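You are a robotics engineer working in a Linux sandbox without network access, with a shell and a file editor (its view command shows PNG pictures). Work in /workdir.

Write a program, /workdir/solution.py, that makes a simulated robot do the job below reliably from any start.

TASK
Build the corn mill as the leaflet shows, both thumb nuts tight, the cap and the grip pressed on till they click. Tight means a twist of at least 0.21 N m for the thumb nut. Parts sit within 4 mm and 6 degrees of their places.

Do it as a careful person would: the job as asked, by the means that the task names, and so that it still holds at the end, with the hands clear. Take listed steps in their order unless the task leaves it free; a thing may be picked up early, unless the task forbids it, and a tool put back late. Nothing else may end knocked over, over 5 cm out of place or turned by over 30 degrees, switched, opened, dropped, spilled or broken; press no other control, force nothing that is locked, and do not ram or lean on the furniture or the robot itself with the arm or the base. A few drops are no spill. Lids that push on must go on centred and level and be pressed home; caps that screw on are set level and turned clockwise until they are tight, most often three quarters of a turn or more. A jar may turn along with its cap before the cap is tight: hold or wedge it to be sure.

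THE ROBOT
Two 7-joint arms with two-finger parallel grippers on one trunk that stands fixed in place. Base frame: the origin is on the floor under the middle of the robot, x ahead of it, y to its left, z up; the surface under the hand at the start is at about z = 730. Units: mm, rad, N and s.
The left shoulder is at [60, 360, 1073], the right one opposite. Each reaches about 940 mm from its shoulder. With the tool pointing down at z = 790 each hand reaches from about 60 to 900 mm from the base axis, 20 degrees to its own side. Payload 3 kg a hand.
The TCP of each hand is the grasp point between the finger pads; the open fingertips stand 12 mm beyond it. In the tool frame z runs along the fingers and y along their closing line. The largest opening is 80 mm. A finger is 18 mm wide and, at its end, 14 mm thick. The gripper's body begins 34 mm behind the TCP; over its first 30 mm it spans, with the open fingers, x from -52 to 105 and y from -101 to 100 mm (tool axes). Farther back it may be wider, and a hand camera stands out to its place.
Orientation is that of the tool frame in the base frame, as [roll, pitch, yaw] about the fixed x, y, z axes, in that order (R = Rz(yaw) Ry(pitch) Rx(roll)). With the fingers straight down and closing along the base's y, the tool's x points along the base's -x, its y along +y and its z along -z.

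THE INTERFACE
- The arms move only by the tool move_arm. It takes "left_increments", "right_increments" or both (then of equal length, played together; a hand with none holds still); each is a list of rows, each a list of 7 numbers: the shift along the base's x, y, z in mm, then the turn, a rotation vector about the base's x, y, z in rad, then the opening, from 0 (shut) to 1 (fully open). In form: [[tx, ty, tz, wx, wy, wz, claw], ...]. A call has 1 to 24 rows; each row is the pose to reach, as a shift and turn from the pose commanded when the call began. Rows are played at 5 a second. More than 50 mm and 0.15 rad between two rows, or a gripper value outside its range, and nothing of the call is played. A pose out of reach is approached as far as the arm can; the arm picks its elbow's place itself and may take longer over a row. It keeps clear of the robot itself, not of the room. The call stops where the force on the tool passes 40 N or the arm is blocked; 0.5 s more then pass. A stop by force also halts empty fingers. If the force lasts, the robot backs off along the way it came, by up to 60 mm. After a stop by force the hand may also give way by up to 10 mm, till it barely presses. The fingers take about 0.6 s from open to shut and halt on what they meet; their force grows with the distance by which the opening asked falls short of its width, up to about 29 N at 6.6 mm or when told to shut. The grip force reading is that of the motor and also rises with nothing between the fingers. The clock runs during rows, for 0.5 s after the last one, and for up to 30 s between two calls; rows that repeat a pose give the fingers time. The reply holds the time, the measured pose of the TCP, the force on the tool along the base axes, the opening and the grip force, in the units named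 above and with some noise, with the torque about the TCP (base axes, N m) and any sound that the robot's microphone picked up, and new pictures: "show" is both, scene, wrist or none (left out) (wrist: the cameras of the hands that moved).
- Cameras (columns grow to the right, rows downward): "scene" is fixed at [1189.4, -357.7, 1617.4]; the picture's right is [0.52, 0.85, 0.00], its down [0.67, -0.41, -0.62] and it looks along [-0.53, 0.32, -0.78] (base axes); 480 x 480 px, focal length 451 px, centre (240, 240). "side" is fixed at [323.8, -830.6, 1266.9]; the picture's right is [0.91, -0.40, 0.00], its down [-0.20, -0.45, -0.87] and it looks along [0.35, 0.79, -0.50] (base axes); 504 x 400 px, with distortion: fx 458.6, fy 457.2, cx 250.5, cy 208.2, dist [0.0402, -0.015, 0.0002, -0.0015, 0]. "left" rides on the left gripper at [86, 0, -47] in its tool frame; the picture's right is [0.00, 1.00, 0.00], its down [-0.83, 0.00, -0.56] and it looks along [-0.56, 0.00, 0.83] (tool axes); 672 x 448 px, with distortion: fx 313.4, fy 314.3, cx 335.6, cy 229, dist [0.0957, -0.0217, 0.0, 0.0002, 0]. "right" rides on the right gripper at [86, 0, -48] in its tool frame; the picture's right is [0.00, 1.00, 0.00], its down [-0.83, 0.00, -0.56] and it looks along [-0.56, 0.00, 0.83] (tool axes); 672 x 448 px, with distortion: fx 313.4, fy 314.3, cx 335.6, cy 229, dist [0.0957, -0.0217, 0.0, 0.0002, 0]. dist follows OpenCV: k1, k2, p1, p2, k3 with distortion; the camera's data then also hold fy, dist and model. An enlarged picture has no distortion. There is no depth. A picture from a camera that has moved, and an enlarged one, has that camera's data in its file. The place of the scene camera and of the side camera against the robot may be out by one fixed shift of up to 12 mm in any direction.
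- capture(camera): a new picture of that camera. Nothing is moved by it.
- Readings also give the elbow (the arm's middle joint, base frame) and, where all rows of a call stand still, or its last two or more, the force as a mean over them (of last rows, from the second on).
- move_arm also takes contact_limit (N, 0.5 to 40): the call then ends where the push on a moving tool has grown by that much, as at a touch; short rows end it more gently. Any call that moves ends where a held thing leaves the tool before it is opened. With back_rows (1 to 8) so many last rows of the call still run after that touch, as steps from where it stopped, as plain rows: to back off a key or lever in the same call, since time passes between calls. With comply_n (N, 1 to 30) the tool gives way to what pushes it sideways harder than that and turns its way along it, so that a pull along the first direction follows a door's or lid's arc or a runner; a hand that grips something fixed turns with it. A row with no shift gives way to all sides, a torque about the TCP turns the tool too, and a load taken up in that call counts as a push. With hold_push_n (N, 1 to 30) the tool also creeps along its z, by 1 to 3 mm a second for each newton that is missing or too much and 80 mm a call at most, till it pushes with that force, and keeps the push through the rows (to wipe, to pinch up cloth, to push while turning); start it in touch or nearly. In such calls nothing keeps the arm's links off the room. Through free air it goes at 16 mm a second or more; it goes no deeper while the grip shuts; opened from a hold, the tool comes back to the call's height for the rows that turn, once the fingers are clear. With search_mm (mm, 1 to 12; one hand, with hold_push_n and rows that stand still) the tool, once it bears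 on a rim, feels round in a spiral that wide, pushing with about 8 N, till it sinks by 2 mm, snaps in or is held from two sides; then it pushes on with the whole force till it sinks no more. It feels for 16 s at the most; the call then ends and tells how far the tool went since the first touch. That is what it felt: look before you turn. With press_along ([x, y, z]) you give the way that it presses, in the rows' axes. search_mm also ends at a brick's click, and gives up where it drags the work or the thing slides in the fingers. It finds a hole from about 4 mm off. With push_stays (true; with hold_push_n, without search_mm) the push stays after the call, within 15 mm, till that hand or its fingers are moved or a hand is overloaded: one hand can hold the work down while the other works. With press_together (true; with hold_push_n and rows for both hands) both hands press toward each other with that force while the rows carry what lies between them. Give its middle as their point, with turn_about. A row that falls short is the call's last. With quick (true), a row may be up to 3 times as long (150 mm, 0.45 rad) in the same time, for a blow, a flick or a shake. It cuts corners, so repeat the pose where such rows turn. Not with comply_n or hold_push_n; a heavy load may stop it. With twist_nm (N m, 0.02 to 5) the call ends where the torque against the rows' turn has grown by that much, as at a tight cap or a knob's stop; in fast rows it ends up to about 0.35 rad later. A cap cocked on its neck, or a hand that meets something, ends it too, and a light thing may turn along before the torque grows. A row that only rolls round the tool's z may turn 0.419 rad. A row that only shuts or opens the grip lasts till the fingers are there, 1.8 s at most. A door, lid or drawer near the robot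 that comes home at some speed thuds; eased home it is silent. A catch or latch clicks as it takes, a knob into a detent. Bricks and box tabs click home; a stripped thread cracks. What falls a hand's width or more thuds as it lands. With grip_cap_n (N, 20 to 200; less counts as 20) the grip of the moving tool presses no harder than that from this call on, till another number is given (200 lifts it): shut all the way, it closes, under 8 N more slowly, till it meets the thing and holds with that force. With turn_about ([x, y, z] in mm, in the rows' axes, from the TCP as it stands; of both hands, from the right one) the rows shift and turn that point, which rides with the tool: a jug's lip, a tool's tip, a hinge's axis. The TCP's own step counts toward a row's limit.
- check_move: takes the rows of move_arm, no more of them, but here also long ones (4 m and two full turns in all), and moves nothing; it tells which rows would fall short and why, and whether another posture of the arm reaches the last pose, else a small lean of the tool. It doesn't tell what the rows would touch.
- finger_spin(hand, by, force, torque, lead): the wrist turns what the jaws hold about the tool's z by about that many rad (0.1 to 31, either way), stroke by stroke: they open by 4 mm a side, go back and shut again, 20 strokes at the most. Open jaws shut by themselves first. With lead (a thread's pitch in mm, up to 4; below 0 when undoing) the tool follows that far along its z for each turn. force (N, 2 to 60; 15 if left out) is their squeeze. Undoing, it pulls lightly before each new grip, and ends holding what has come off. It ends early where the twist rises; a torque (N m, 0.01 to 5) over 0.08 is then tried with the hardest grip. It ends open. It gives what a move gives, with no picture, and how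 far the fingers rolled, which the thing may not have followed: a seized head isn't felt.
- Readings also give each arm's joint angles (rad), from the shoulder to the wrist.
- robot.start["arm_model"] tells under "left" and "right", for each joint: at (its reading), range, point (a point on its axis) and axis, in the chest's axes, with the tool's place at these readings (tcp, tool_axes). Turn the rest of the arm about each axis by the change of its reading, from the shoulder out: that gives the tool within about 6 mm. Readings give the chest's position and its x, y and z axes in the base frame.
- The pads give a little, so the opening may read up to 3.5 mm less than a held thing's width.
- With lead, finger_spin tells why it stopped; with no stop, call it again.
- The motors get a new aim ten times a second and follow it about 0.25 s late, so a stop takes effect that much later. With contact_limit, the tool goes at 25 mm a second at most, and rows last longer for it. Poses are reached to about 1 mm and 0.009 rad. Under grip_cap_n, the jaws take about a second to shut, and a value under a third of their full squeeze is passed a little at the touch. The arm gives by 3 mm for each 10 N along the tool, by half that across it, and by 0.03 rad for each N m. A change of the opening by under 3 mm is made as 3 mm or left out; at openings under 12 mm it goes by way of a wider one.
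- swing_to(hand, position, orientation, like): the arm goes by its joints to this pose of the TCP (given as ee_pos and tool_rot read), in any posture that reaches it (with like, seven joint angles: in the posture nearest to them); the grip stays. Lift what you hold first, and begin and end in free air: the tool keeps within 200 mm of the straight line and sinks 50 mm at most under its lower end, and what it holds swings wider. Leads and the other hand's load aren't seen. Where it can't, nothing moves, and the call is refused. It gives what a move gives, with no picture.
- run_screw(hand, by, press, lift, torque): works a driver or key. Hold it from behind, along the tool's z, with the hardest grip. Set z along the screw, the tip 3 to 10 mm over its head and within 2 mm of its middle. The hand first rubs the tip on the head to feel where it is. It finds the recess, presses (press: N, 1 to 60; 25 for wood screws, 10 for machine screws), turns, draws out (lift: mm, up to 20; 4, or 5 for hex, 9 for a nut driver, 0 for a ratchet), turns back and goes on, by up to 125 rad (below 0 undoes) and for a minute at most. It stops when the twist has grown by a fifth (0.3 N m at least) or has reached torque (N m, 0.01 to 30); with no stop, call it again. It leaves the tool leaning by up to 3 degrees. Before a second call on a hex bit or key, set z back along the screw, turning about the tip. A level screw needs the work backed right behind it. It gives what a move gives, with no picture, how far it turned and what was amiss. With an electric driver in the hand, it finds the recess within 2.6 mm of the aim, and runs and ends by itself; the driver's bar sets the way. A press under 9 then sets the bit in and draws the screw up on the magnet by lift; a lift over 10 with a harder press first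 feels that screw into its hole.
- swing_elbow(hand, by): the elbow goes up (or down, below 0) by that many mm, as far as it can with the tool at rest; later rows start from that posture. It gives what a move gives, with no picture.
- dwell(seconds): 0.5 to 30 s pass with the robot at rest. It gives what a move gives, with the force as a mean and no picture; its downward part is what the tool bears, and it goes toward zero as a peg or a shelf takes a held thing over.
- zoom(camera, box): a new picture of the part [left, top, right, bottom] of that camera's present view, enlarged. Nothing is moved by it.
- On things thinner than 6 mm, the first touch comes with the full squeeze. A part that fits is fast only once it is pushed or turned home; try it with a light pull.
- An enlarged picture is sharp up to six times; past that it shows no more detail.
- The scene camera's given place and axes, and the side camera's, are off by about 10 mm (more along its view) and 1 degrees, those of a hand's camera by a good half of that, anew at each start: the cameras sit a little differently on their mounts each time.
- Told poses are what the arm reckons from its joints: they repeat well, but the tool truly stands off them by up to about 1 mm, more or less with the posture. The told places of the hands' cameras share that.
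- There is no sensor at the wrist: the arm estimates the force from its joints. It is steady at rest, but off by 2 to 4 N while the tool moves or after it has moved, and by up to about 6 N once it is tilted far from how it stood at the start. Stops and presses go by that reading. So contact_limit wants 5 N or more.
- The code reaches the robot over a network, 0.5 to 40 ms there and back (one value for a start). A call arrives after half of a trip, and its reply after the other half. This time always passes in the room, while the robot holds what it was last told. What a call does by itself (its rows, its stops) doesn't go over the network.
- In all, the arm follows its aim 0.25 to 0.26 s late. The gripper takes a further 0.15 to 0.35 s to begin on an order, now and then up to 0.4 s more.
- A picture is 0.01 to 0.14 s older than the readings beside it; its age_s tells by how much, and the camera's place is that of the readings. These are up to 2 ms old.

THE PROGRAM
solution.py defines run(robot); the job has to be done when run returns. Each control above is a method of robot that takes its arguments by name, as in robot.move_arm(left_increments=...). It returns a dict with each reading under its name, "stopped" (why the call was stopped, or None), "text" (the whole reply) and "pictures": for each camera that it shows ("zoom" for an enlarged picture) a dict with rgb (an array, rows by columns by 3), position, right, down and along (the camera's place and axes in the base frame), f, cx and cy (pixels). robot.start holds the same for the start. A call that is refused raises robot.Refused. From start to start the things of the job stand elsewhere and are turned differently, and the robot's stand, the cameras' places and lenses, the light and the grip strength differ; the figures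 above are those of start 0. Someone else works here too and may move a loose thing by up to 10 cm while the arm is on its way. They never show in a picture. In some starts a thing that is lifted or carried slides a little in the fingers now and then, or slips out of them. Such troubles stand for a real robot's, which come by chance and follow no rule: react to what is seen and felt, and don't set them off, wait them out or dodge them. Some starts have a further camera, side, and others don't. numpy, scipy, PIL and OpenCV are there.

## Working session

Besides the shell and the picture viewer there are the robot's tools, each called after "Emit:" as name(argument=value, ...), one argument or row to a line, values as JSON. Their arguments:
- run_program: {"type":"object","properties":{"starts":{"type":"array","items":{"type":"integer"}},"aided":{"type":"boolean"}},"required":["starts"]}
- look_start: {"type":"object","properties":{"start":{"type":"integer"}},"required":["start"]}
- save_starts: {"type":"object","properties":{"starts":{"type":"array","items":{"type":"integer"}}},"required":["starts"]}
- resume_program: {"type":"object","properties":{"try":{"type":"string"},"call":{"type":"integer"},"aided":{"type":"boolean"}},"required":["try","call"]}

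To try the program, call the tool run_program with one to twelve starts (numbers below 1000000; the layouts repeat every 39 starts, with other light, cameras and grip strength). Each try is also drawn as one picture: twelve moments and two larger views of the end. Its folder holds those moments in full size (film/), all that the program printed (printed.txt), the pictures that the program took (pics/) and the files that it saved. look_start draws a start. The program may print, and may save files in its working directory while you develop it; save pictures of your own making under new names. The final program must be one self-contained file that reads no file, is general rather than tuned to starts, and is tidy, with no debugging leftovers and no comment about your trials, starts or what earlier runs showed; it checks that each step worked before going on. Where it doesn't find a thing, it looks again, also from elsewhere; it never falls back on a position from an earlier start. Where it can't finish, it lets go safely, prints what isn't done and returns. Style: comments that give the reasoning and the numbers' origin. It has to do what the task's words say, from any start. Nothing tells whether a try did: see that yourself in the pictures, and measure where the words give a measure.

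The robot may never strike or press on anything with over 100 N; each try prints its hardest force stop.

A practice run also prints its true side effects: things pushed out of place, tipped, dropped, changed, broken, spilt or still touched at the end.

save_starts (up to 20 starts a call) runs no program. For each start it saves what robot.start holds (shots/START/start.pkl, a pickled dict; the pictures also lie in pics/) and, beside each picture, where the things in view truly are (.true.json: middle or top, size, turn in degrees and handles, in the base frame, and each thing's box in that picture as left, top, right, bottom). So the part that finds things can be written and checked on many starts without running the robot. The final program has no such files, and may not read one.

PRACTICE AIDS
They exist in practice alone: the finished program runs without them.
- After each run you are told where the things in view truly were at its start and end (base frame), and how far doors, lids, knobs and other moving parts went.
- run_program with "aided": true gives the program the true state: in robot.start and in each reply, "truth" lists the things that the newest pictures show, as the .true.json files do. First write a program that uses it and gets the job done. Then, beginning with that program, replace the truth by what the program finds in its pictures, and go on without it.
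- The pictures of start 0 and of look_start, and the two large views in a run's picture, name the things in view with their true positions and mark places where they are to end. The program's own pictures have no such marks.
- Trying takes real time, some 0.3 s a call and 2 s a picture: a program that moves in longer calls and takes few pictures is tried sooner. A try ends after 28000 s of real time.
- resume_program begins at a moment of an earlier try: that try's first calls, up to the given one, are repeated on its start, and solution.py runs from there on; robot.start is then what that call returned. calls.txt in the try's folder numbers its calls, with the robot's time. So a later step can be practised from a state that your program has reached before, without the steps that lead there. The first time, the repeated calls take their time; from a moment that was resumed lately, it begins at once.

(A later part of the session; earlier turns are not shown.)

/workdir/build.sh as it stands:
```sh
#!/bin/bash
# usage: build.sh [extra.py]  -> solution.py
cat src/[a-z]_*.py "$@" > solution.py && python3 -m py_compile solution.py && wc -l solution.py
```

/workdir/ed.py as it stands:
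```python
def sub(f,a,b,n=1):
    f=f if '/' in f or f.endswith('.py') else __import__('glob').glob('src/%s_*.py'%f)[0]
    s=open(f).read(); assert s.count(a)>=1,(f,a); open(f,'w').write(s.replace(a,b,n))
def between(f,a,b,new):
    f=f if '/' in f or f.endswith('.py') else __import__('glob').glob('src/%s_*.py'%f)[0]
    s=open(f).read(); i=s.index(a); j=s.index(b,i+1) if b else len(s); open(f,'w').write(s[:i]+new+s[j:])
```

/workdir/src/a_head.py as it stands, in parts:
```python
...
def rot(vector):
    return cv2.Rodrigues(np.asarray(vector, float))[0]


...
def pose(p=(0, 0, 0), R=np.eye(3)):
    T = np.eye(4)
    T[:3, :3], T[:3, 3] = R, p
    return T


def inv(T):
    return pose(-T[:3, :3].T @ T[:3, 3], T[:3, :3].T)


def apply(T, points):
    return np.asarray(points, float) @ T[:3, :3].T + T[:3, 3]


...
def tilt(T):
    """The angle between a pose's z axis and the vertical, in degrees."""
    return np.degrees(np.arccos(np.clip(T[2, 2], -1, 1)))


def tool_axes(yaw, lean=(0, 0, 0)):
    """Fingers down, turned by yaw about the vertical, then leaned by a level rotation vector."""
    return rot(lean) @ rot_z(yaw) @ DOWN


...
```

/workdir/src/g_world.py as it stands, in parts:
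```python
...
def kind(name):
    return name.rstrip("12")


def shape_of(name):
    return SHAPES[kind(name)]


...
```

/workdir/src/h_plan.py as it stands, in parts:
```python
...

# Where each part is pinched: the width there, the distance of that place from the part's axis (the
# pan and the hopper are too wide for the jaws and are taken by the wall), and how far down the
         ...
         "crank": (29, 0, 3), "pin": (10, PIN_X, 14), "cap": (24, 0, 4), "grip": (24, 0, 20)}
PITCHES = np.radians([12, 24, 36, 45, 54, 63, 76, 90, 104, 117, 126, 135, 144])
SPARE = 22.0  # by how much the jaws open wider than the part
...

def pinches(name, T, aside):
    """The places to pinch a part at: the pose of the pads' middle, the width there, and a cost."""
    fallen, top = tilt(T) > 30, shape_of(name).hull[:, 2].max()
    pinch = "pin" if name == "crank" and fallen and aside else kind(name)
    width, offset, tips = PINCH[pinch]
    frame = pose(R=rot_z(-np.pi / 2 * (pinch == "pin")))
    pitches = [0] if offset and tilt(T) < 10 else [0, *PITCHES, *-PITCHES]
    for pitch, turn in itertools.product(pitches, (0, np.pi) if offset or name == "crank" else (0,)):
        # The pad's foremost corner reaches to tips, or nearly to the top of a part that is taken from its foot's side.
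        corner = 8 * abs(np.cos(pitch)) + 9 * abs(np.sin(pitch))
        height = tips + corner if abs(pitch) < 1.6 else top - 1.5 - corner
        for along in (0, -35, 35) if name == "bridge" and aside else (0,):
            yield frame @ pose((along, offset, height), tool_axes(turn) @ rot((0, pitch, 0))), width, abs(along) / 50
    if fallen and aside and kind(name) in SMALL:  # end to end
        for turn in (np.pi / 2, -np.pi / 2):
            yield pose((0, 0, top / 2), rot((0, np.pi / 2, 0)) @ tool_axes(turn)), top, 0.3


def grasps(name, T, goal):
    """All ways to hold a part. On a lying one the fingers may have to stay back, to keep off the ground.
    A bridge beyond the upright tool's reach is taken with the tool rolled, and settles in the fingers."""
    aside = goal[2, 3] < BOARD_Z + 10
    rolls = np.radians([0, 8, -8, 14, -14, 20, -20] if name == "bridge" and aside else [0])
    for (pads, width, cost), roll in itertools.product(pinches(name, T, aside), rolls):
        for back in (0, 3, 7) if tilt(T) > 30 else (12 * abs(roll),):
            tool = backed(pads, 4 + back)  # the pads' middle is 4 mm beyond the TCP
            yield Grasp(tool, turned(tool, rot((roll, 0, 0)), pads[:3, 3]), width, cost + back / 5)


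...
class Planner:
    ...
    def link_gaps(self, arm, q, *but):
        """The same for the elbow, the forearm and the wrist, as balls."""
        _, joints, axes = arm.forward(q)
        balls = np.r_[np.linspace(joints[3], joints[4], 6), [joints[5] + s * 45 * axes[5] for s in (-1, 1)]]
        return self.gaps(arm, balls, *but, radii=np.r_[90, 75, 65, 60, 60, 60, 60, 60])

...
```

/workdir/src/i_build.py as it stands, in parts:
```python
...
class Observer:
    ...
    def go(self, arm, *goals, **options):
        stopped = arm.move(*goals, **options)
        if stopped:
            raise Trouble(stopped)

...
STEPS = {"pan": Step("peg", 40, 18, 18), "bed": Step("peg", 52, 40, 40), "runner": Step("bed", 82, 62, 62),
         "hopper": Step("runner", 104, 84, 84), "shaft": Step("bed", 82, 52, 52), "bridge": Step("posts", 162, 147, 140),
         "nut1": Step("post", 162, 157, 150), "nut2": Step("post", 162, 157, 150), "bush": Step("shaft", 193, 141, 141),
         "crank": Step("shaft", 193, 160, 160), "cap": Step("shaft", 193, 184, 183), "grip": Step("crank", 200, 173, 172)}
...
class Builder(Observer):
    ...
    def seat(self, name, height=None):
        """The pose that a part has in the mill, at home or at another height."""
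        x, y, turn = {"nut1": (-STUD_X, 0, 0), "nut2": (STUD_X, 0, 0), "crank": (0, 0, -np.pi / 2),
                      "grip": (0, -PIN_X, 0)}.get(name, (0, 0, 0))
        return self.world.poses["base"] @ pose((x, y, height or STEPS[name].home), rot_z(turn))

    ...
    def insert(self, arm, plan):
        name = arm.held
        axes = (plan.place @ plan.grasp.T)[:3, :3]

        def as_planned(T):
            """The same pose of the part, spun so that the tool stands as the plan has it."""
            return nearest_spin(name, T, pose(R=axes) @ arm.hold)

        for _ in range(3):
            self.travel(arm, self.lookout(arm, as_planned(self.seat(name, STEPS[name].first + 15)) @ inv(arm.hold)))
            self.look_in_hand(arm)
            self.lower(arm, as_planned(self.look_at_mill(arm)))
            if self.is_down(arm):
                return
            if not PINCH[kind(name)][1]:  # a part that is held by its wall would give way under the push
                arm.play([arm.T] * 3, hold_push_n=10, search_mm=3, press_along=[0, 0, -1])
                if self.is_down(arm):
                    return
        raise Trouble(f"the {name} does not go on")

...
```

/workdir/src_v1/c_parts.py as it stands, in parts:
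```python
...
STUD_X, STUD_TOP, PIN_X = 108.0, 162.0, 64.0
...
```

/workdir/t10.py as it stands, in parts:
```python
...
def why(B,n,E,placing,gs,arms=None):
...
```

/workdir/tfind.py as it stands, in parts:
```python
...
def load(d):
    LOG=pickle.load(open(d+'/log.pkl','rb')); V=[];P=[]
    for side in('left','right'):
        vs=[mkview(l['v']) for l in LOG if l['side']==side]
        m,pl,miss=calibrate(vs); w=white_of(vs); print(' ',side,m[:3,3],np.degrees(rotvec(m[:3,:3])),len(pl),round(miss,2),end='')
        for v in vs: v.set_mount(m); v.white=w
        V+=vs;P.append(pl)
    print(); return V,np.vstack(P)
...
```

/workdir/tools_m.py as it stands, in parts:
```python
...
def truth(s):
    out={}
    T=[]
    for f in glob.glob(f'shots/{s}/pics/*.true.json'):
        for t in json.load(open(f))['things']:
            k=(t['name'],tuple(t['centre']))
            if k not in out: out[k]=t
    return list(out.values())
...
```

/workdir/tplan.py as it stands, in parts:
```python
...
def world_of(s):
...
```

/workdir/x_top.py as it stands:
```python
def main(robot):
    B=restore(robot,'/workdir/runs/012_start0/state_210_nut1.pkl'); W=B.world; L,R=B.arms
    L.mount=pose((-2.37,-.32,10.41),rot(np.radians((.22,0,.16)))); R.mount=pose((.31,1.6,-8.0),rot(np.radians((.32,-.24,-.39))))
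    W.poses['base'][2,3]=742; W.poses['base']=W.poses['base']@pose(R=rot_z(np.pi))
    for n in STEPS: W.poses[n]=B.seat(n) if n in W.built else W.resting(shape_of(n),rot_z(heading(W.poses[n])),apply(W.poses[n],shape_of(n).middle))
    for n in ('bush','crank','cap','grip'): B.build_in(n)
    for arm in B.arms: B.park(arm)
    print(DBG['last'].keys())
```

```bash
cd /workdir && sed -n 60,135p runs/012_start0/printed.txt | cut -c1-250; sed -n 222,246p runs/012_start0/printed.txt | cut -c1-250; ls runs/012_start0 | head -30
```

```text
[ 60 152s] plan shaft left cost 1.17 pick [643. 351. 872.] yaw -31 lean 37 place [648. -32. 923.] yaw 28 lean 36 2.8s
[ 60 152s] plan bridge NONE 0.3s
[ 60 152s] plan bridge right cost 1.41 pick [381. -30. 745.] yaw 90 lean 0 place [646. -33. 902.] yaw 89 lean 0 0.3s
[ 60 153s] plan bridge right cost 0.83 pick [781. -35. 763.] yaw 89 lean 1 place [381. -30. 745.] yaw 90 lean 0 0.2s
[ 60 153s] ==== pick bridge
[ 61 166s]     move_arm r {} p [669.7 -29.3 880.9] F [-0.7, -0.6, 1.4] M [0.12, -0.06, -0.15] gap 54.1 right joints allow a turn about the tool's z of: [3.491, -2.967]
[ 62 167s]     move_arm r {} p [782.5 -34.7 858.8] F [-0.9, -1.7, 0.8] M [0.08, -0.13, -0.02] gap 54.1 right joints allow a turn about the tool's z of: [3.316, -2.618]
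[ 63 168s]     move_arm r {} p [782.7 -34.6 859.4] F [-1.7, -1.8, 0.6] M [0.08, -0.19, -0.02] gap 54.1 right joints allow a turn about the tool's z of: [3.316, -2.618]
[ 64 169s]   fit 3 pick bridge at [780.9 -34.3 748.7] tilt 0.3 d=[0.01 1.05 0.34] r=[-0.1 -0.7  0.1] q 0.94
[ 65 170s]     move_arm r {} p [780.3 -34.5 788.6] F [-1.7, -1.1, 1.7] M [0.03, -0.29, -0.12] gap 54.1 right joints allow a turn about the tool's z of: [3.316, -2.618]
[ 66 171s]     move_arm r {'contact_limit': 10} p [781.1 -34.4 763.5] F [-3.0, -0.5, 3.2] M [-0.02, -0.34, -0.07] gap 54.1 right joints allow a turn about the tool's z of: [3.316, -2.618]
[ 67 172s]     move_arm r {} p [781.1 -34.4 763.5] F [-3.1, -0.5, 3.1] M [-0.02, -0.35, -0.08] gap 54.1 right joints allow a turn about the tool's z of: [3.316, -2.618]
[ 68 173s]     move_arm r {} p [781.1 -34.5 763.5] F [-2.8, -1.4, 2.9] M [0.07, -0.34, -0.05] gap 54.1 right joints allow a turn about the tool's z of: [3.316, -2.618]
[ 69 174s]     move_arm r {} p [780.6 -34.  764. ] F [-1.6, -1.3, 0.7] M [0.08, -0.25, -0.05] gap 54.1 right joints allow a turn about the tool's z of: [3.316, -2.618]
[ 70 179s]     move_arm r {} p [780.2 -33.8 763.8] F [-2.6, -1.2, 0.9] M [0.09, -0.26, -0.06] gap 32.0 right joints allow a turn about the tool's z of: [3.316, -2.618]
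[ 71 181s]     move_arm r {} p [780.3 -33.8 798.6] F [-1.4, -1.2, -5.1] M [-0.04, -0.14, -0.14] gap 32.0 right joints allow a turn about the tool's z of: [3.316, -2.793]
[ 72 189s]     move_arm r {} p [381.  -30.6 770.9] F [-0.2, -1.0, -2.8] M [0.1, 0.08, 0.1] gap 32.0 right joints allow a turn about the tool's z of: [3.665, -3.665]
[ 73 190s]     move_arm r {} p [381.3 -30.6 770.6] F [-0.3, -1.0, -2.8] M [0.1, 0.06, 0.1] gap 32.0 right joints allow a turn about the tool's z of: [3.665, -3.665]
[ 74 191s]   fit 4 look_in_hand bridge at [381.8 -29.8 755. ] tilt 2.6 d=[ 0.53  0.62 -0.61] r=[-0.2  2.4  0.2] q 0.97
[ 74 191s] look_in_hand hold [-0.62 -0.53 15.61] [-0.   -0.04 -1.  ] 1.1s
[ 75 193s]     move_arm r {} p [379.8 -30.7 756.3] F [0.4, -0.3, -3.5] M [0.01, -0.04, 0.12] gap 32.0 right joints allow a turn about the tool's z of: [3.665, -3.665]
[ 76 194s]     move_arm r {'contact_limit': 6} p [379.6 -30.6 745. ] F [-0.4, 0.4, -3.0] M [-0.09, -0.1, 0.07] gap 32.0 right joints allow a turn about the tool's z of: [3.665, -3.84] | stopped in row 1 (right hand): the force on the tool changed by 
[ 77 196s]     move_arm r {} p [379.6 -30.7 745.1] F [-0.4, 0.4, 0.9] M [-0.1, -0.09, 0.07] gap 53.9 right joints allow a turn about the tool's z of: [3.665, -3.84]
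[ 78 197s]     move_arm r {} p [379.4 -30.7 840.3] F [-1.5, -1.3, -0.2] M [-0.03, -0.13, 0.0] gap 53.9 right joints allow a turn about the tool's z of: [2.793, -3.665]
[ 78 202s] plan nut1 right cost 2.23 pick [ 672. -207.  757.] yaw 109 lean 9 place [ 644. -142.  910.] yaw 88 lean 12 4.3s
[ 78 203s] plan nut2 right cost 0.91 pick [ 508. -112.  756.] yaw 12 lean 2 place [648.  75. 908.] yaw 88 lean 0 1.3s
[ 78 205s] plan bush left cost 1.09 pick [527. 384. 762.] yaw -2 lean 2 place [646. -33. 904.] yaw -92 lean 0 2.1s
[ 78 205s] plan crank right cost 1.54 pick [ 605. -477.  754.] yaw 22 lean 1 place [646. -33. 917.] yaw -1 lean 0 0.1s
[ 78 207s] plan cap right cost 1.41 pick [ 797. -205.  758.] yaw -5 lean 2 place [647. -32. 940.] yaw 43 lean 12 2.2s
[ 78 208s] plan grip right cost 0.14 pick [ 660. -264.  773.] yaw 48 lean 1 place [711. -34. 946.] yaw 28 lean 0 0.4s
[ 78 209s] plan pan left cost 0.68 pick [570. 284. 762.] yaw -2 lean 0 place [726. -35. 780.] yaw -92 lean 0 0.7s
[ 78 209s] ==== pick pan
[ 79 218s]     move_arm r {} p [ 450.1 -360.2 1079.8] F [-3.2, -0.3, -0.1] M [-0.02, -0.28, -0.01] gap 53.9 right joints allow a turn about the tool's z of: [2.967, -4.538]
[ 80 220s]     move_arm l {} p [569.  284.2 861.5] F [0.7, -1.0, 0.5] M [0.07, 0.28, -0.19] gap 25.2 left joints allow a turn about the tool's z of: [4.538, -1.92]
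[ 81 221s]     move_arm l {} p [569.1 284.5 861.7] F [0.6, -1.1, 1.0] M [0.07, 0.27, -0.19] gap 25.2 left joints allow a turn about the tool's z of: [4.538, -1.92]
[ 82 222s]   fit 5 pick pan at [567.3 204.4 741.3] tilt 0.1 d=[-0.45  0.85  1.31] r=[ 0.2  0.3 -0. ] q 0.79
[ 83 223s]     move_arm l {} p [570.5 284.7 788.9] F [0.7, -0.2, 0.7] M [0.13, 0.15, -0.18] gap 25.2 left joints allow a turn about the tool's z of: [4.538, -2.618]
[ 84 225s]     move_arm l {'contact_limit': 10} p [569.4 284.9 763.1] F [0.3, 0.7, 0.2] M [-0.12, 0.19, -0.18] gap 25.2 left joints allow a turn about the tool's z of: [4.538, -2.618]
[ 85 226s]     move_arm l {} p [569.5 285.  763.2] F [0.2, 0.8, 0.2] M [-0.12, 0.18, -0.17] gap 25.2 left joints allow a turn about the tool's z of: [4.538, -2.618]
[ 86 229s]     move_arm l {} p [570.3 284.9 763.4] F [0.5, 0.9, 2.4] M [-0.17, -0.03, -0.13] gap 2.7 left joints allow a turn about the tool's z of: [4.538, -2.618]
[ 87 231s]     move_arm l {} p [569.7 285.4 797.6] F [0.6, 1.6, -3.1] M [0.05, 0.24, -0.18] gap 2.7 left joints allow a turn about the tool's z of: [4.538, -2.618]
[ 88 239s]     move_arm l {} p [727.  -35.7 922.5] F [0.5, -0.3, -2.3] M [0.07, -0.08, -0.28] gap 2.7 left joints allow a turn about the tool's z of: [2.793, -3.142]
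[ 89 240s]     move_arm l {} p [727.4 -35.9 922.9] F [0.2, -0.5, -1.9] M [0.11, -0.08, -0.22] gap 2.7 left joints allow a turn about the tool's z of: [2.793, -3.142]
[ 90 242s]   fit 6 look_in_hand pan at [648.8 -29.5 901.5] tilt 1.8 d=[1.89 3.83 0.61] r=[ 0.1 -1.8 -0. ] q 0.64
[ 90 242s] look_in_hand hold [  3.89 -78.73  21.39] [-0.   -0.03 -1.  ] 1.3s
[ 91 243s]   fit 7 look_at_mill base at [645.7 -31.7 742.2] tilt 0.0 d=[-0.23  0.97  0.17] r=[ 0.  -0.   0.2] q 0.93
[ 92 245s]     move_arm l {} p [724.5 -37.3 813.7] F [-0.1, -1.0, -1.7] M [0.12, -0.21, -0.34] gap 2.7 left joints allow a turn about the tool's z of: [2.793, -3.142]
[ 93 247s]     move_arm l {} p [724.9 -38.3 802.7] F [0.9, -0.9, -2.0] M [0.34, 0.14, -0.24] gap 2.7 left joints allow a turn about the tool's z of: [2.793, -3.142]
[ 94 249s]     move_arm l {} p [725.  -38.6 802.9] F [1.9, -1.0, -3.1] M [0.39, 0.24, -0.28] gap 2.7 left joints allow a turn about the tool's z of: [2.793, -3.142]
[ 95 250s]     move_arm l {} p [724.8 -38.2 803.7] F [1.9, -1.9, -1.8] M [0.55, 0.18, -0.21] gap 2.7 left joints allow a turn about the tool's z of: [2.793, -3.142]
[ 96 253s]     move_arm l {'contact_limit': 8} p [725.2 -38.1 781.7] F [0.2, -1.4, -2.4] M [0.23, -0.13, -0.37] gap 2.7 left joints allow a turn about the tool's z of: [2.793, -3.142] | stopped in row 1 (left hand): the force on the tool changed by a
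pan short of home by 4.5
[ 97 256s]     move_arm l {} p [724.3 -37.7 781.8] F [0.7, 0.1, 0.4] M [0.06, 0.14, -0.34] gap 24.8 left joints allow a turn about the tool's z of: [2.793, -3.142]
[ 98 257s]     move_arm l {} p [724.3 -38.1 882.4] F [0.1, -0.6, 0.1] M [0.25, 0.19, -0.3] gap 24.8 left joints allow a turn about the tool's z of: [2.793, -3.142]
[ 99 258s]   fit 8 place pan at [646.6 -32.2 759.4] tilt 1.1 d=[ 0.93 -0.48  1.25] r=[ 0.3 -1.1  0. ] q 0.70
[ 99 259s] plan bed left cost 0.23 pick [769. 185. 776.] yaw -5 lean 1 place [646. -32. 816.] yaw -53 lean 0 0.4s
[ 99 259s] ==== pick bed
[100 262s]     move_arm l {} p [770.1 184.4 851.4] F [0.4, 0.0, 1.6] M [0.19, 0.05, -0.23] gap 47.8 left joints allow a turn about the tool's z of: [4.189, -2.269]
[101 263s]     move_arm l {} p [770.2 184.7 851.4] F [-0.4, -0.7, 1.1] M [0.25, 0.0, -0.25] gap 47.8 left joints allow a turn about the tool's z of: [4.189, -2.269]
[102 264s]   fit 9 pick bed at [768.4 186.1 741.2] tilt 0.1 d=[-0.87  0.81  0.97] r=[-0.6 -0.   0. ] q 0.96
[103 265s]     move_arm l {} p [767.7 185.4 802.4] F [0.4, -3.4, -1.5] M [0.55, 0.21, -0.23] gap 47.8 left joints allow a turn about the tool's z of: [4.189, -2.269]
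[104 267s]     move_arm l {'contact_limit': 10} p [768.3 186.6 776.9] F [-0.6, 0.1, 0.3] M [0.14, 0.21, -0.09] gap 47.8 left joints allow a turn about the tool's z of: [4.189, -2.269]
[105 267s]     move_arm l {} p [768.3 186.6 777. ] F [0.5, -0.1, 0.6] M [0.18, 0.35, -0.09] gap 47.8 left joints allow a turn about the tool's z of: [4.189, -2.269]
[106 268s]     move_arm l {} p [768.7 185.5 777.3] F [1.8, -1.9, 1.2] M [0.37, 0.46, -0.1] gap 47.8 left joints allow a turn about the tool's z of: [4.189, -2.269]
[107 269s]     move_arm l {} p [768.  186.2 777.6] F [0.7, 0.4, 1.3] M [0.18, 0.37, -0.14] gap 47.8 left joints allow a turn about the tool's z of: [4.189, -2.269]
[108 273s]     move_arm l {} p [768.  186.3 777.6] F [1.3, -0.1, 0.2] M [0.31, 0.31, -0.2] gap 25.8 left joints allow a turn about the tool's z of: [4.189, -2.269]
[109 275s]     move_arm l {} p [768.2 186.4 812.2] F [0.6, 0.0, -4.9] M [-0.09, 0.17, -0.19] gap 25.8 left joints allow a turn about the tool's z of: [4.189, -2.269]
[110 279s]     move_arm l {} p [672.5 -67.6 936.5] F [0.6, -1.1, -5.5] M [0.17, 0.26, -0.21] gap 25.8 left joints allow a turn about the tool's z of: [3.665, -2.269]
[111 281s]     move_arm l {} p [672.9 -67.3 936.6] F [0.6, -1.7, -5.3] M [0.22, 0.29, -0.2] gap 25.8 left joints allow a turn about the tool's z of: [3.665, -2.269]
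[112 283s]   fit 10 look_in_hand bed at [673.7 -67.1 900.3] tilt 0.2 d=[ 0.65  0.31 -0.3 ] r=[ 0.   0.1 -0. ] q 0.90
[112 283s] look_in_hand hold [-0.16  0.7  36.3 ] [-0.  0. -1.] 1.4s
[113 284s]   fit 11 look_at_mill base at [646.  -32.6 742.2] tilt 0.0 d=[ 0.32 -0.84  0.01] r=[-0.   0.  -0.1] q 0.79
[114 287s]     move_arm l {} p [645.8 -33.3 843.8] F [-1.6, 0.4, -4.6] M [0.11, -0.05, -0.36] gap 25.8 left joints allow a turn about the tool's z of: [3.84, -2.793]
[115 288s]     move_arm l {} p [644.6 -32.6 832.2] F [0.3, -0.3, -3.4] M [0.17, 0.12, -0.21] gap 25.8 left joints allow a turn about the tool's z of: [3.84, -2.793]
[116 289s]     move_arm l {} p [645.7 -33.  832.6] F [-0.2, 0.6, -3.5] M [0.07, 0.08, -0.17] gap 25.8 left joints allow a turn about the tool's z of: [3.84, -2.793]
[117 290s]     move_arm l {} p [645.7 -33.  832.7] F [-0.1, 0.6, -3.5] M [0.05, 0.08, -0.18] gap 25.8 left joints allow a turn about the tool's z of: [3.84, -2.793]
[190 424s] plan bridge left cost 1.80 pick [381. -31. 746.] yaw -90 lean 12 place [646. -34. 903.] yaw -91 lean 12 0.4s
[190 424s] ==== pick bridge
[191 429s]     move_arm l {} p [379.9 -51.1 838.6] F [-0.1, 0.4, 1.2] M [0.01, -0.04, -0.19] gap 53.7 left joints allow a turn about the tool's z of: [3.665, -2.443]
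[192 430s]     move_arm l {} p [380.3 -50.7 838.3] F [-0.6, 0.5, 1.4] M [0.01, -0.1, -0.22] gap 53.7 left joints allow a turn about the tool's z of: [3.665, -2.443]
[193 431s]   fit 28 pick bridge at [380.9 -30.7 729.3] tilt 0.3 d=[ 0.07 -0.78 -0.1 ] r=[0.1 0.1 0.1] q 0.98
[194 432s]     move_arm l {} p [380.5 -36.7 770.8] F [1.7, 1.6, 0.6] M [-0.01, 0.34, -0.1] gap 53.7 left joints allow a turn about the tool's z of: [3.665, -3.316]
[195 433s]     move_arm l {'contact_limit': 10} p [380.9 -31.4 745.7] F [1.2, 0.6, 1.5] M [-0.01, 0.15, 0.01] gap 53.7 left joints allow a turn about the tool's z of: [3.665, -3.316]
[196 434s]     move_arm l {} p [381.2 -31.4 745.7] F [1.0, 1.3, 0.5] M [-0.09, 0.09, 0.05] gap 53.7 left joints allow a turn about the tool's z of: [3.665, -3.316]
[197 435s]     move_arm l {} p [381.1 -31.4 745.7] F [1.0, 1.3, 0.5] M [-0.1, 0.09, 0.05] gap 53.7 left joints allow a turn about the tool's z of: [3.665, -3.316]
[198 436s]     move_arm l {} p [381.1 -31.4 745.7] F [0.9, 1.3, 0.5] M [-0.09, 0.09, 0.04] gap 53.7 left joints allow a turn about the tool's z of: [3.665, -3.316]
[199 437s]     move_arm l {} p [380.7 -32.  746.3] F [-1.2, 1.8, -0.7] M [-0.02, -0.22, -0.05] gap 31.8 left joints allow a turn about the tool's z of: [3.665, -3.316]
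[200 439s]     move_arm l {} p [380.8 -31.7 781.3] F [0.7, -0.6, -3.3] M [0.09, 0.25, -0.2] gap 31.8 left joints allow a turn about the tool's z of: [3.665, -3.316]
[201 443s]     move_arm l {} p [645.7 -33.7 972.5] F [1.7, 0.7, -6.1] M [-0.04, 0.33, -0.29] gap 31.8 left joints allow a turn about the tool's z of: [3.142, -2.967]
[202 443s]     move_arm l {} p [645.6 -34.  972.9] F [1.7, 0.8, -6.0] M [-0.05, 0.33, -0.29] gap 31.8 left joints allow a turn about the tool's z of: [3.142, -2.967]
[203 445s]   fit 29 look_in_hand bridge at [646.3 -33.  955.7] tilt 0.2 d=[ 0.61  0.14 -0.59] r=[-0.3  0.4 -0.1] q 0.96
[203 445s] look_in_hand hold [-2.61  0.6  17.04] [ 0.21  0.01 -0.98] 1.1s
[204 446s]   fit 30 look_at_mill base at [645.6 -32.7 741.6] tilt 0.0 d=[-0.23  0.    0.  ] r=[-0.   0.  -0.2] q 0.00
[205 447s]     move_arm l {} p [644.8 -33.5 935.6] F [-1.7, 0.0, -4.8] M [0.05, -0.11, -0.04] gap 31.8 left joints allow a turn about the tool's z of: [3.142, -2.967]
[206 448s]     move_arm l {} p [644.7 -33.7 924.9] F [0.6, -0.2, -3.7] M [0.03, 0.12, -0.18] gap 31.8 left joints allow a turn about the tool's z of: [3.142, -2.967]
[207 451s]     move_arm l {'contact_limit': 8} p [645.  -33.7 904.1] F [1.8, 0.1, -1.5] M [-0.2, 0.29, -0.21] gap 31.8 left joints allow a turn about the tool's z of: [3.142, -2.967]
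bridge short of home by 5.3
[208 452s]     move_arm l {} p [645.1 -33.7 904.3] F [0.7, 0.7, 1.8] M [-0.13, 0.14, -0.15] gap 53.7 left joints allow a turn about the tool's z of: [3.142, -2.967]
[209 454s]     move_arm l {} p [645.2 -33.5 996. ] F [0.5, -0.3, 1.4] M [-0.07, 0.07, -0.16] gap 53.7 left joints allow a turn about the tool's z of: [3.142, -2.967]
[210 455s]   fit 31 place bridge at [646.9 -32.8 881. ] tilt 5.4 d=[ 1.32 -0.14 -0.65] r=[-0.4 -5.4  0. ] q 0.92
[210 459s] plan nut1 right cost 3.59 pick [ 672. -207.  757.] yaw 109 lean 9 place [ 644. -141.  909.] yaw 93 lean 12 3.5s
calls.txt
film
film.png
fit_001.jpg
fit_002.jpg
fit_003.jpg
fit_004.jpg
fit_005.jpg
fit_006.jpg
fit_007.jpg
fit_008.jpg
fit_009.jpg
fit_010.jpg
fit_011.jpg
fit_012.jpg
fit_013.jpg
fit_014.jpg
fit_015.jpg
fit_016.jpg
fit_017.jpg
fit_018.jpg
fit_019.jpg
fit_020.jpg
fit_021.jpg
fit_022.jpg
fit_023.jpg
fit_024.jpg
fit_025.jpg
fit_026.jpg
fit_027.jpg
```

```bash
cd /workdir && cat > t12.py <<'E'
from t10 import *
for s in (10,26,27,34,36,38):
    B=world_of(s); W=B.world; n='crank'; T=W.poses[n]
    t=[t for t in truth(s) if 'crank' in t['name']][0]
    print(s,'board',W.board[:2,3],'centre',t['centre'],t['size'],t['yaw'],t['tilt'],'hub rel',apply(inv(W.board),T[:3,3]),'pin rel',apply(inv(W.board)@T,(64,0,0)),'z axis',T[:3,2],'x',T[:3,0])
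    if s in (26,34,38):
        for k in list(STEPS)[:9]: W.poses[k]=B.seat(k)
        why(B,n,T,0,[g for g in grasps(n,T,pose((0,0,730)))][:8],B.arms[1:])
E
OMP_NUM_THREADS=1 python3 t12.py; ls shots/34/pics; python3 -c "
import json
print(json.load(open('shots/34/pics/000_scene.true.json'))['things'][8])"
```

```text
10 board [620.  25.] centre [534.0, -415.0, 763.0] [29.0, 88.0, 40.0] -174.0 19 hub rel [ -85.66 -461.9    -7.28] pin rel [ -91.2  -401.43   12.94] z axis [ 0.11 -0.31  0.95] x [-0.09  0.94  0.32]
26 board [620.  25.] centre [536.0, -424.0, 760.0] [29.0, 88.0, 40.0] 146.0 17 hub rel [ -94.3  -474.69   -4.65] pin rel [ -59.63 -421.43    2.96] z axis [-0.29  0.05  0.96] x [0.54 0.83 0.12]
  r (521,-448,751 y56 l17) own 16 [('counter', -7)] [('ground', -3)] [] True
  r (521,-448,751 y-124 l17) own 18 [] [('ground', -3)] False False
  r (521,-448,753 y54 l16) own 5 [('counter', 4)] [('ground', 1)] [('counter', -18)] True
  r (520,-449,753 y-122 l24) own 28 [('counter', -11)] [('ground', -2)] [] True
  r (521,-447,754 y53 l23) own -3 [] [('ground', 1)] [] True
  r (519,-450,754 y-121 l34) own 27 [('counter', -45)] [('ground', -2)] [] True
  r (521,-446,754 y51 l32) own -2 [('ground', 1)] [('ground', 0)] [] True
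  r (519,-450,754 y-119 l45) own 26 [('ground', 3), ('counter', -90)] [('ground', -1)] [('counter', -32)] True
27 board [670. -25.] centre [615.0, -478.0, 759.0] [29.0, 88.0, 40.0] 42.0 15 hub rel [ -79.15 -430.21    3.73] pin rel [ -38.02 -477.47   -9.32] z axis [ 0.25 -0.04  0.97] x [ 0.64 -0.74 -0.2 ]
34 board [720.  25.] centre [664.0, -416.0, 763.0] [29.0, 88.0, 40.0] 152.0 21 hub rel [ -62.27 -462.76   -6.68] pin rel [ -35.34 -408.05   12.77] z axis [-0.31 -0.18  0.93] x [0.42 0.85 0.3 ]
  r (653,-440,749 y62 l21) own 16 [('counter', -27)] [('ground', -17)] [] True
  r (653,-440,749 y-118 l21) own 18 [('counter', -7)] [('ground', -17)] [] True
  r (652,-440,751 y61 l12) own 5 [('counter', -3)] [('ground', -18)] [] True
  r (652,-441,750 y-117 l32) own 28 [('counter', -51)] [('ground', -9)] [] True
  r (652,-439,752 y60 l12) own -3 [] [('ground', -20)] [('counter', 6)] True
  r (651,-442,751 y-116 l43) own 27 [('counter', -93)] [('ground', -10)] [('counter', -3)] True
  r (653,-438,752 y59 l21) own -2 [] [('ground', -9)] [] True
  r (651,-442,751 y-114 l55) own 26 [('ground', -3), ('counter', -139)] [('ground', -5)] [('counter', -49)] True
36 board [620.  25.] centre [791.0, -313.0, 763.0] [29.0, 88.0, 40.0] -93.0 18 hub rel [ 192.98 -339.55   -7.17] pin rel [ 132.2  -336.2    12.58] z axis [0.31 0.   0.95] x [-0.95  0.05  0.31]
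38 board [620.  25.] centre [806.0, -330.0, 758.0] [29.0, 88.0, 40.0] 32.0 17 hub rel [ 165.13 -329.86    1.47] pin rel [ 197.56 -384.13   -8.45] z axis [0.29 0.   0.96] x [ 0.51 -0.85 -0.15]
  r (789,-304,757 y-58 l17) own 16 [('leaf', -7)] [] [] False
  r (789,-304,757 y122 l17) own 18 [('leaf', -7)] [] [] False
  r (790,-305,759 y-60 l25) own 5 [('leaf', 1)] [] False False
  r (789,-304,759 y124 l15) own 28 [('leaf', -10)] [] [] True
  r (791,-306,760 y-61 l36) own -3 [] [] False False
  r (789,-303,760 y125 l21) own 27 [('leaf', -10)] [] [] True
  r (791,-306,760 y-63 l47) own -2 [] [] False False
  r (789,-302,761 y127 l30) own 26 [('leaf', -10)] [] [] True
000_left.json
000_left.png
000_left.true.json
000_right.json
000_right.png
000_right.true.json
000_scene.json
000_scene.png
000_scene.true.json
000_side.json
000_side.png
000_side.true.json
{'name': 'mill crank', 'centre': [664.0, -416.0, 763.0], 'size': [29.0, 88.0, 40.0], 'yaw': 152.0, 'tilt': 21, 'foot_top_z': [728.0, 798.0], 'box': [241, 357, 254, 373]}
```

```bash
cd /workdir && python3 - <<'E'
from ed import *
between('h',"# Where each part is pinched","PITCHES =",'''# Where each part is pinched: the width there, that place's x and y on the part (the pan and the
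# hopper are too wide for the jaws and are taken by the wall), and how far down the fingertips go.
# Those of the bridge stay high, since the shaft comes up through it toward the palm.
PINCH = {"pan": (3, 0, 79.5, 10), "bed": (26, 0, 0, 24), "runner": (54, 0, 0, 24), "hopper": (2, 0, 62, 44.2),
         "shaft": (12, 0, 0, 116), "bridge": (32, 0, 0, 3), "nut": (28.6, 0, 0, 4), "bush": (31, 0, 0, 9.5),
         "crank": (29, 0, 0, 3), "cap": (24, 0, 0, 4), "grip": (24, 0, 0, 20)}
BY_THE_WALL = ("pan", "hopper")
''')
between('h',"def pinches(name, T, aside):","    if fallen and aside and kind","""def pinches(name, T, aside):
    \"\"\"The places to pinch a part at: the pose of the pads' middle, the width there, and a cost.
    A part that is only to be laid aside offers more of them.\"\"\"
    fallen, top = tilt(T) > 30, shape_of(name).hull[:, 2].max()
    places = [(*PINCH[kind(name)], turn, 0) for turn in ((0, np.pi) if name in ("crank", *BY_THE_WALL) else (0,))]
    if aside and name == "crank":  # by its pin
        places += [(10, PIN_X, 0, 14, turn, 0.5) for turn in np.arange(8) * np.pi / 4]
    if aside and name == "bridge":  # off its middle, where it weighs on the pads' friction
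        places += [(32, x, 0, 3, 0, abs(x) / 15) for x in (-20, 20, -35, 35)]
    pitches = [0] if name in BY_THE_WALL and tilt(T) < 10 else [0, *PITCHES, *-PITCHES]
    for (width, x, y, tips, turn, cost), pitch in itertools.product(places, pitches):
        # The pad's foremost corner reaches to tips, or nearly to the top of a part that is taken from its foot's side.
        corner = 8 * abs(np.cos(pitch)) + 9 * abs(np.sin(pitch))
        height = tips + corner if abs(pitch) < 1.6 else top - 1.5 - corner
        yield pose((x, y, height), tool_axes(turn) @ rot((0, pitch, 0))), width, cost
""")
sub('h',"[0, 8, -8, 14, -14, 20, -20]","[0, 7, -7, 11, -11, 14, -14]")
sub('h',"radii=np.r_[90, 75, 65, 60, 60, 60, 60, 60]","radii=np.r_[90, 75, 65, 60, 60, 54, 54, 54]")
sub('i',"if not PINCH[kind(name)][1]:  # a part that is held by its wall would give way under the push","if name not in BY_THE_WALL:  # those would give way under the push")
E
export OMP_NUM_THREADS=1 OPENBLAS_NUM_THREADS=1; (python3 tplan.py 14 34 26 > tplan.log &  python3 tplan.py 38 10 27 36 29 > tplan2.log; wait); cat tplan.log tplan2.log
```

```text
14 23s early bridge l 6.5 (833,60,767 y-90 l11)>(505,60,747 y-90 l0)
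34 31s early bridge l 6.5 (833,60,767 y-90 l11)>(435,60,747 y-90 l0) | ** nut2 t52 aside nut2 r 2.0 (902,-307,750 y180 l24)>(497,-275,748 y-0 l14) | t90 nut2 l 4.3 (494,-275,747 y180 l45)>(697,-83,917 y15 l45) | ** crank t21 aside crank r 1.2 (676,-387,779 y62 l21)>(505,-240,756 y90 l0)
26 7s early bridge r 1.0 (735,25,765 y90 l0)>(405,75,745 y90 l0) | ** crank t17 aside crank r 1.1 (552,-395,769 y-34 l17)>(405,-240,756 y-0 l0)
38 7s early bridge r 0.9 (735,25,765 y90 l0)>(405,75,745 y90 l0) | t0 bridge l 3.0 (405,75,746 y-90 l12)>(588,35,905 y-105 l12) | ** crank t17 aside crank r 1.6 (824,-358,760 y-13 l6)>(405,-241,757 y135 l12)
10 11s early bridge l 0.8 (735,25,765 y-90 l0)>(405,-25,745 y-90 l0) | t19 crank r 2.8 (536,-441,750 y-84 l8)>(599,25,918 y0 l12) | t0 cap r 2.6 (686,-61,760 y168 l24)>(598,24,944 y30 l24)
27 16s early bridge r 1.7 (784,-25,766 y90 l7)>(455,-25,746 y90 l0)
36 8s early bridge l 0.8 (735,25,765 y-90 l0)>(405,-275,745 y-90 l0)
29 12s early bridge l 2.9 (833,75,767 y-90 l11)>(435,75,747 y-90 l0) | t90 grip r 3.6 (528,-149,745 y-0 l27)>(634,71,948 y60 l63)
```

```bash
cd /workdir && sed -i 's/B.build_in(n)/B.attempt(B.build_in, n)/; s/    print(DBG\[.last.\].keys())//' x_top.py && cat x_top.py && ./build.sh z_debug.py x_top.py
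```

```text
def main(robot):
    B=restore(robot,'/workdir/runs/012_start0/state_210_nut1.pkl'); W=B.world; L,R=B.arms
    L.mount=pose((-2.37,-.32,10.41),rot(np.radians((.22,0,.16)))); R.mount=pose((.31,1.6,-8.0),rot(np.radians((.32,-.24,-.39))))
    W.poses['base'][2,3]=742; W.poses['base']=W.poses['base']@pose(R=rot_z(np.pi))
    for n in STEPS: W.poses[n]=B.seat(n) if n in W.built else W.resting(shape_of(n),rot_z(heading(W.poses[n])),apply(W.poses[n],shape_of(n).middle))
    for n in ('bush','crank','cap','grip'): B.attempt(B.build_in, n)
    for arm in B.arms: B.park(arm)

2020 solution.py
```

Emit:
resume_program(
  try="012_start0",
  call=210,
  aided=true,
)

```text
start 0: the program ran to its end; ended at 444 s after 84 calls; force stops 0; side effects: none; picture: runs/024_start0/film.png
truly, at the start (base frame, mm): mill base middle [645.0, -33.0, 823.0], turned -91.0 degrees; masa pan middle [567.0, 204.0, 759.0], turned -102.0 degrees; bed stone middle [768.0, 186.0, 763.0], turned -91.0 degrees; runner stone middle [791.0, 342.0, 763.0], turned -35.0 degrees; corn hopper middle [534.0, -269.0, 767.0], turned 23.0 degrees; feed shaft middle [639.0, 352.0, 812.0], turned -91.0 degrees; mill bridge middle [780.0, -34.0, 755.0], turned -91.0 degrees; red nylon bush middle [526.0, 384.0, 751.0], turned -42.0 degrees; mill crank middle [633.0, -465.0, 762.0], turned 112.0 degrees; thumb nut middle [672.0, -206.0, 750.0], turned -45.0 degrees; thumb nut middle [507.0, -111.0, 750.0], turned -36.0 degrees; black shaft cap middle [797.0, -204.0, 751.0], turned -105.0 degrees; wooden grip middle [660.0, -264.0, 763.0], turned -100.0 degrees; cream prep board middle [665.0, -33.0, 749.0], turned -91.0 degrees
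truly, at the end (base frame, mm): mill base middle [645.0, -33.0, 823.0], turned -91.0 degrees; masa pan middle [646.0, -33.0, 778.0], turned 167.0 degrees; bed stone middle [646.0, -33.0, 803.0], turned -137.0 degrees; runner stone middle [646.0, -32.0, 825.0], turned -76.0 degrees; corn hopper middle [647.0, -33.0, 851.0], turned -49.0 degrees; feed shaft middle [645.0, -34.0, 865.0], turned -131.0 degrees; mill bridge middle [646.0, -32.0, 887.0], turned -91.0 degrees; red nylon bush middle [645.0, -33.0, 893.0], turned -130.0 degrees; mill crank middle [614.0, -33.0, 921.0], turned -92.0 degrees; thumb nut middle [672.0, -206.0, 750.0], turned -45.0 degrees; thumb nut middle [507.0, -111.0, 750.0], turned -36.0 degrees; black shaft cap middle [644.0, -34.0, 934.0], turned -91.0 degrees; wooden grip middle [579.0, -32.0, 932.0], turned -128.0 degrees; dial middle [590.0, -710.0, 948.0], turned to 0.0 degrees (shut 0.0, open 355.0); kitchen timer middle [590.0, -710.0, 917.0], turned -100.0 degrees
truly, parts that move: dial turns from 0 (shut) to 355 (open) degrees: 0 at the start, 0 to 0 on the way, 0 at the end
0.9  0.69] 10.1s
[262 140s]   fit 16 measure_in_mill cap at [645.7 -31.6 925.4] tilt 0.6 d=[ 0.18 -0.44  0.84] r=[-0.6  0.2 -0. ] q 0.91 
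[262 140s] measure_in_mill cap h 183.8 (home 183) 1.3s
[265 147s]     move_arm r {'contact_limit': 7.0} p [646.  -31.1 955. ] F [-1.6, -0.6, 3.1] M [-0.08, -0.14, 0.03] gap 0.0 stopped in row 2 (right hand): TOUCH
[266 157s]     move_arm r {'hold_push_n': 26} p [647.6 -30.5 953.9] F [-2.6, -2.5, 26.3] M [-0.12, 0.11, 0.07] gap 0.0 heard: snap
[269 163s]   fit 17 measure_in_mill cap at [645.7 -31.5 924.5] tilt 0.7 d=[ 0.03  0.11 -0.12] r=[-0.6  0.3 -0. ] q 0.91 
[269 163s] measure_in_mill cap h 182.9 (home 183) 1.3s
[269 163s] plan grip grip right cost 0.25 pick [ 660. -264.  774.] yaw 60 lean 0 place [582. -32. 947.] yaw 33 lean 0 0.4s
[269 163s] ==== pick grip right cost 0.25 pick [ 660. -264.  774.] yaw 60 lean 0 place [582. -32. 947.] yaw 33 lean 0
[271 170s]   fit 18 look_at_loose grip at [ 659.9 -263.7  741.6] tilt 0.2 d=[-0.14  0.66 -0.36] r=[-0.2  0.  -0. ] q 0.88 
[272 172s]     move_arm r {'contact_limit': 10} p [ 659.5 -263.4  773.1] F [0.0, 0.3, 2.0] M [-0.17, -0.01, 0.16] gap 45.4 
[274 177s]     move_arm r {'contact_limit': 25} p [ 659.8 -263.5  808.3] F [-1.5, -2.2, -1.0] M [0.14, -0.17, 0.02] gap 23.3 
[276 183s]   fit 19 look_in_hand grip at [582.1 -31.8 970. ] tilt 0.1 d=[-0.05 -0.44  0.97] r=[-0.1  0.  -0. ] q 0.97 
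[276 183s] look_in_hand hold [ 0.29 -0.34 31.03] [-0.  0. -1.] 1.5s
[277 184s]   fit 20 look_at_mill base at [646.2 -33.2 741.8] tilt 0.0 d=[ 0.05 -0.47  0.25] r=[-0.  0.  0.] q 0.73 
[278 185s]   fit 21 look_at_mill crank at [646.2 -32.1 902.1] tilt 2.3 d=[1.04 0.66 0.35] r=[-0.6  0.   2.6] q 0.80 
[283 198s]     move_arm r {'contact_limit': 7.0} p [581.1 -32.3 944.1] F [-1.1, -0.8, 3.2] M [-0.07, 0.04, 0.0] gap 23.3 
[283 198s] lower foot h 171.2 off [0.41 0.48] 12.8s
[286 205s]   fit 22 measure_in_mill grip at [581.3 -32.9 914.1] tilt 2.6 d=[ 0.17 -0.13  0.25] r=[ 0.1 -2.6 -0. ] q 0.85 
[286 205s] measure_in_mill grip h 172.2 (home 172) 1.7s
[289 212s]     move_arm r {'contact_limit': 7.0} p [578.5 -32.  966.2] F [-2.1, -1.2, 7.4] M [0.1, -0.1, -0.07] gap 0.0 
[290 222s]     move_arm r {'hold_push_n': 26} p [577.4 -29.9 963.1] F [-9.6, -2.2, 24.4] M [0.04, -0.11, -0.01] gap 0.0 heard: snap
[293 230s]   fit 23 measure_in_mill grip at [580.3 -32.5 912.7] tilt 1.9 d=[-1.03  0.36 -1.09] r=[-0.3 -1.9 -0. ] q 0.70 
[293 230s] measure_in_mill grip h 170.9 (home 172) 1.8s
[294 234s] end 03:52:55
```

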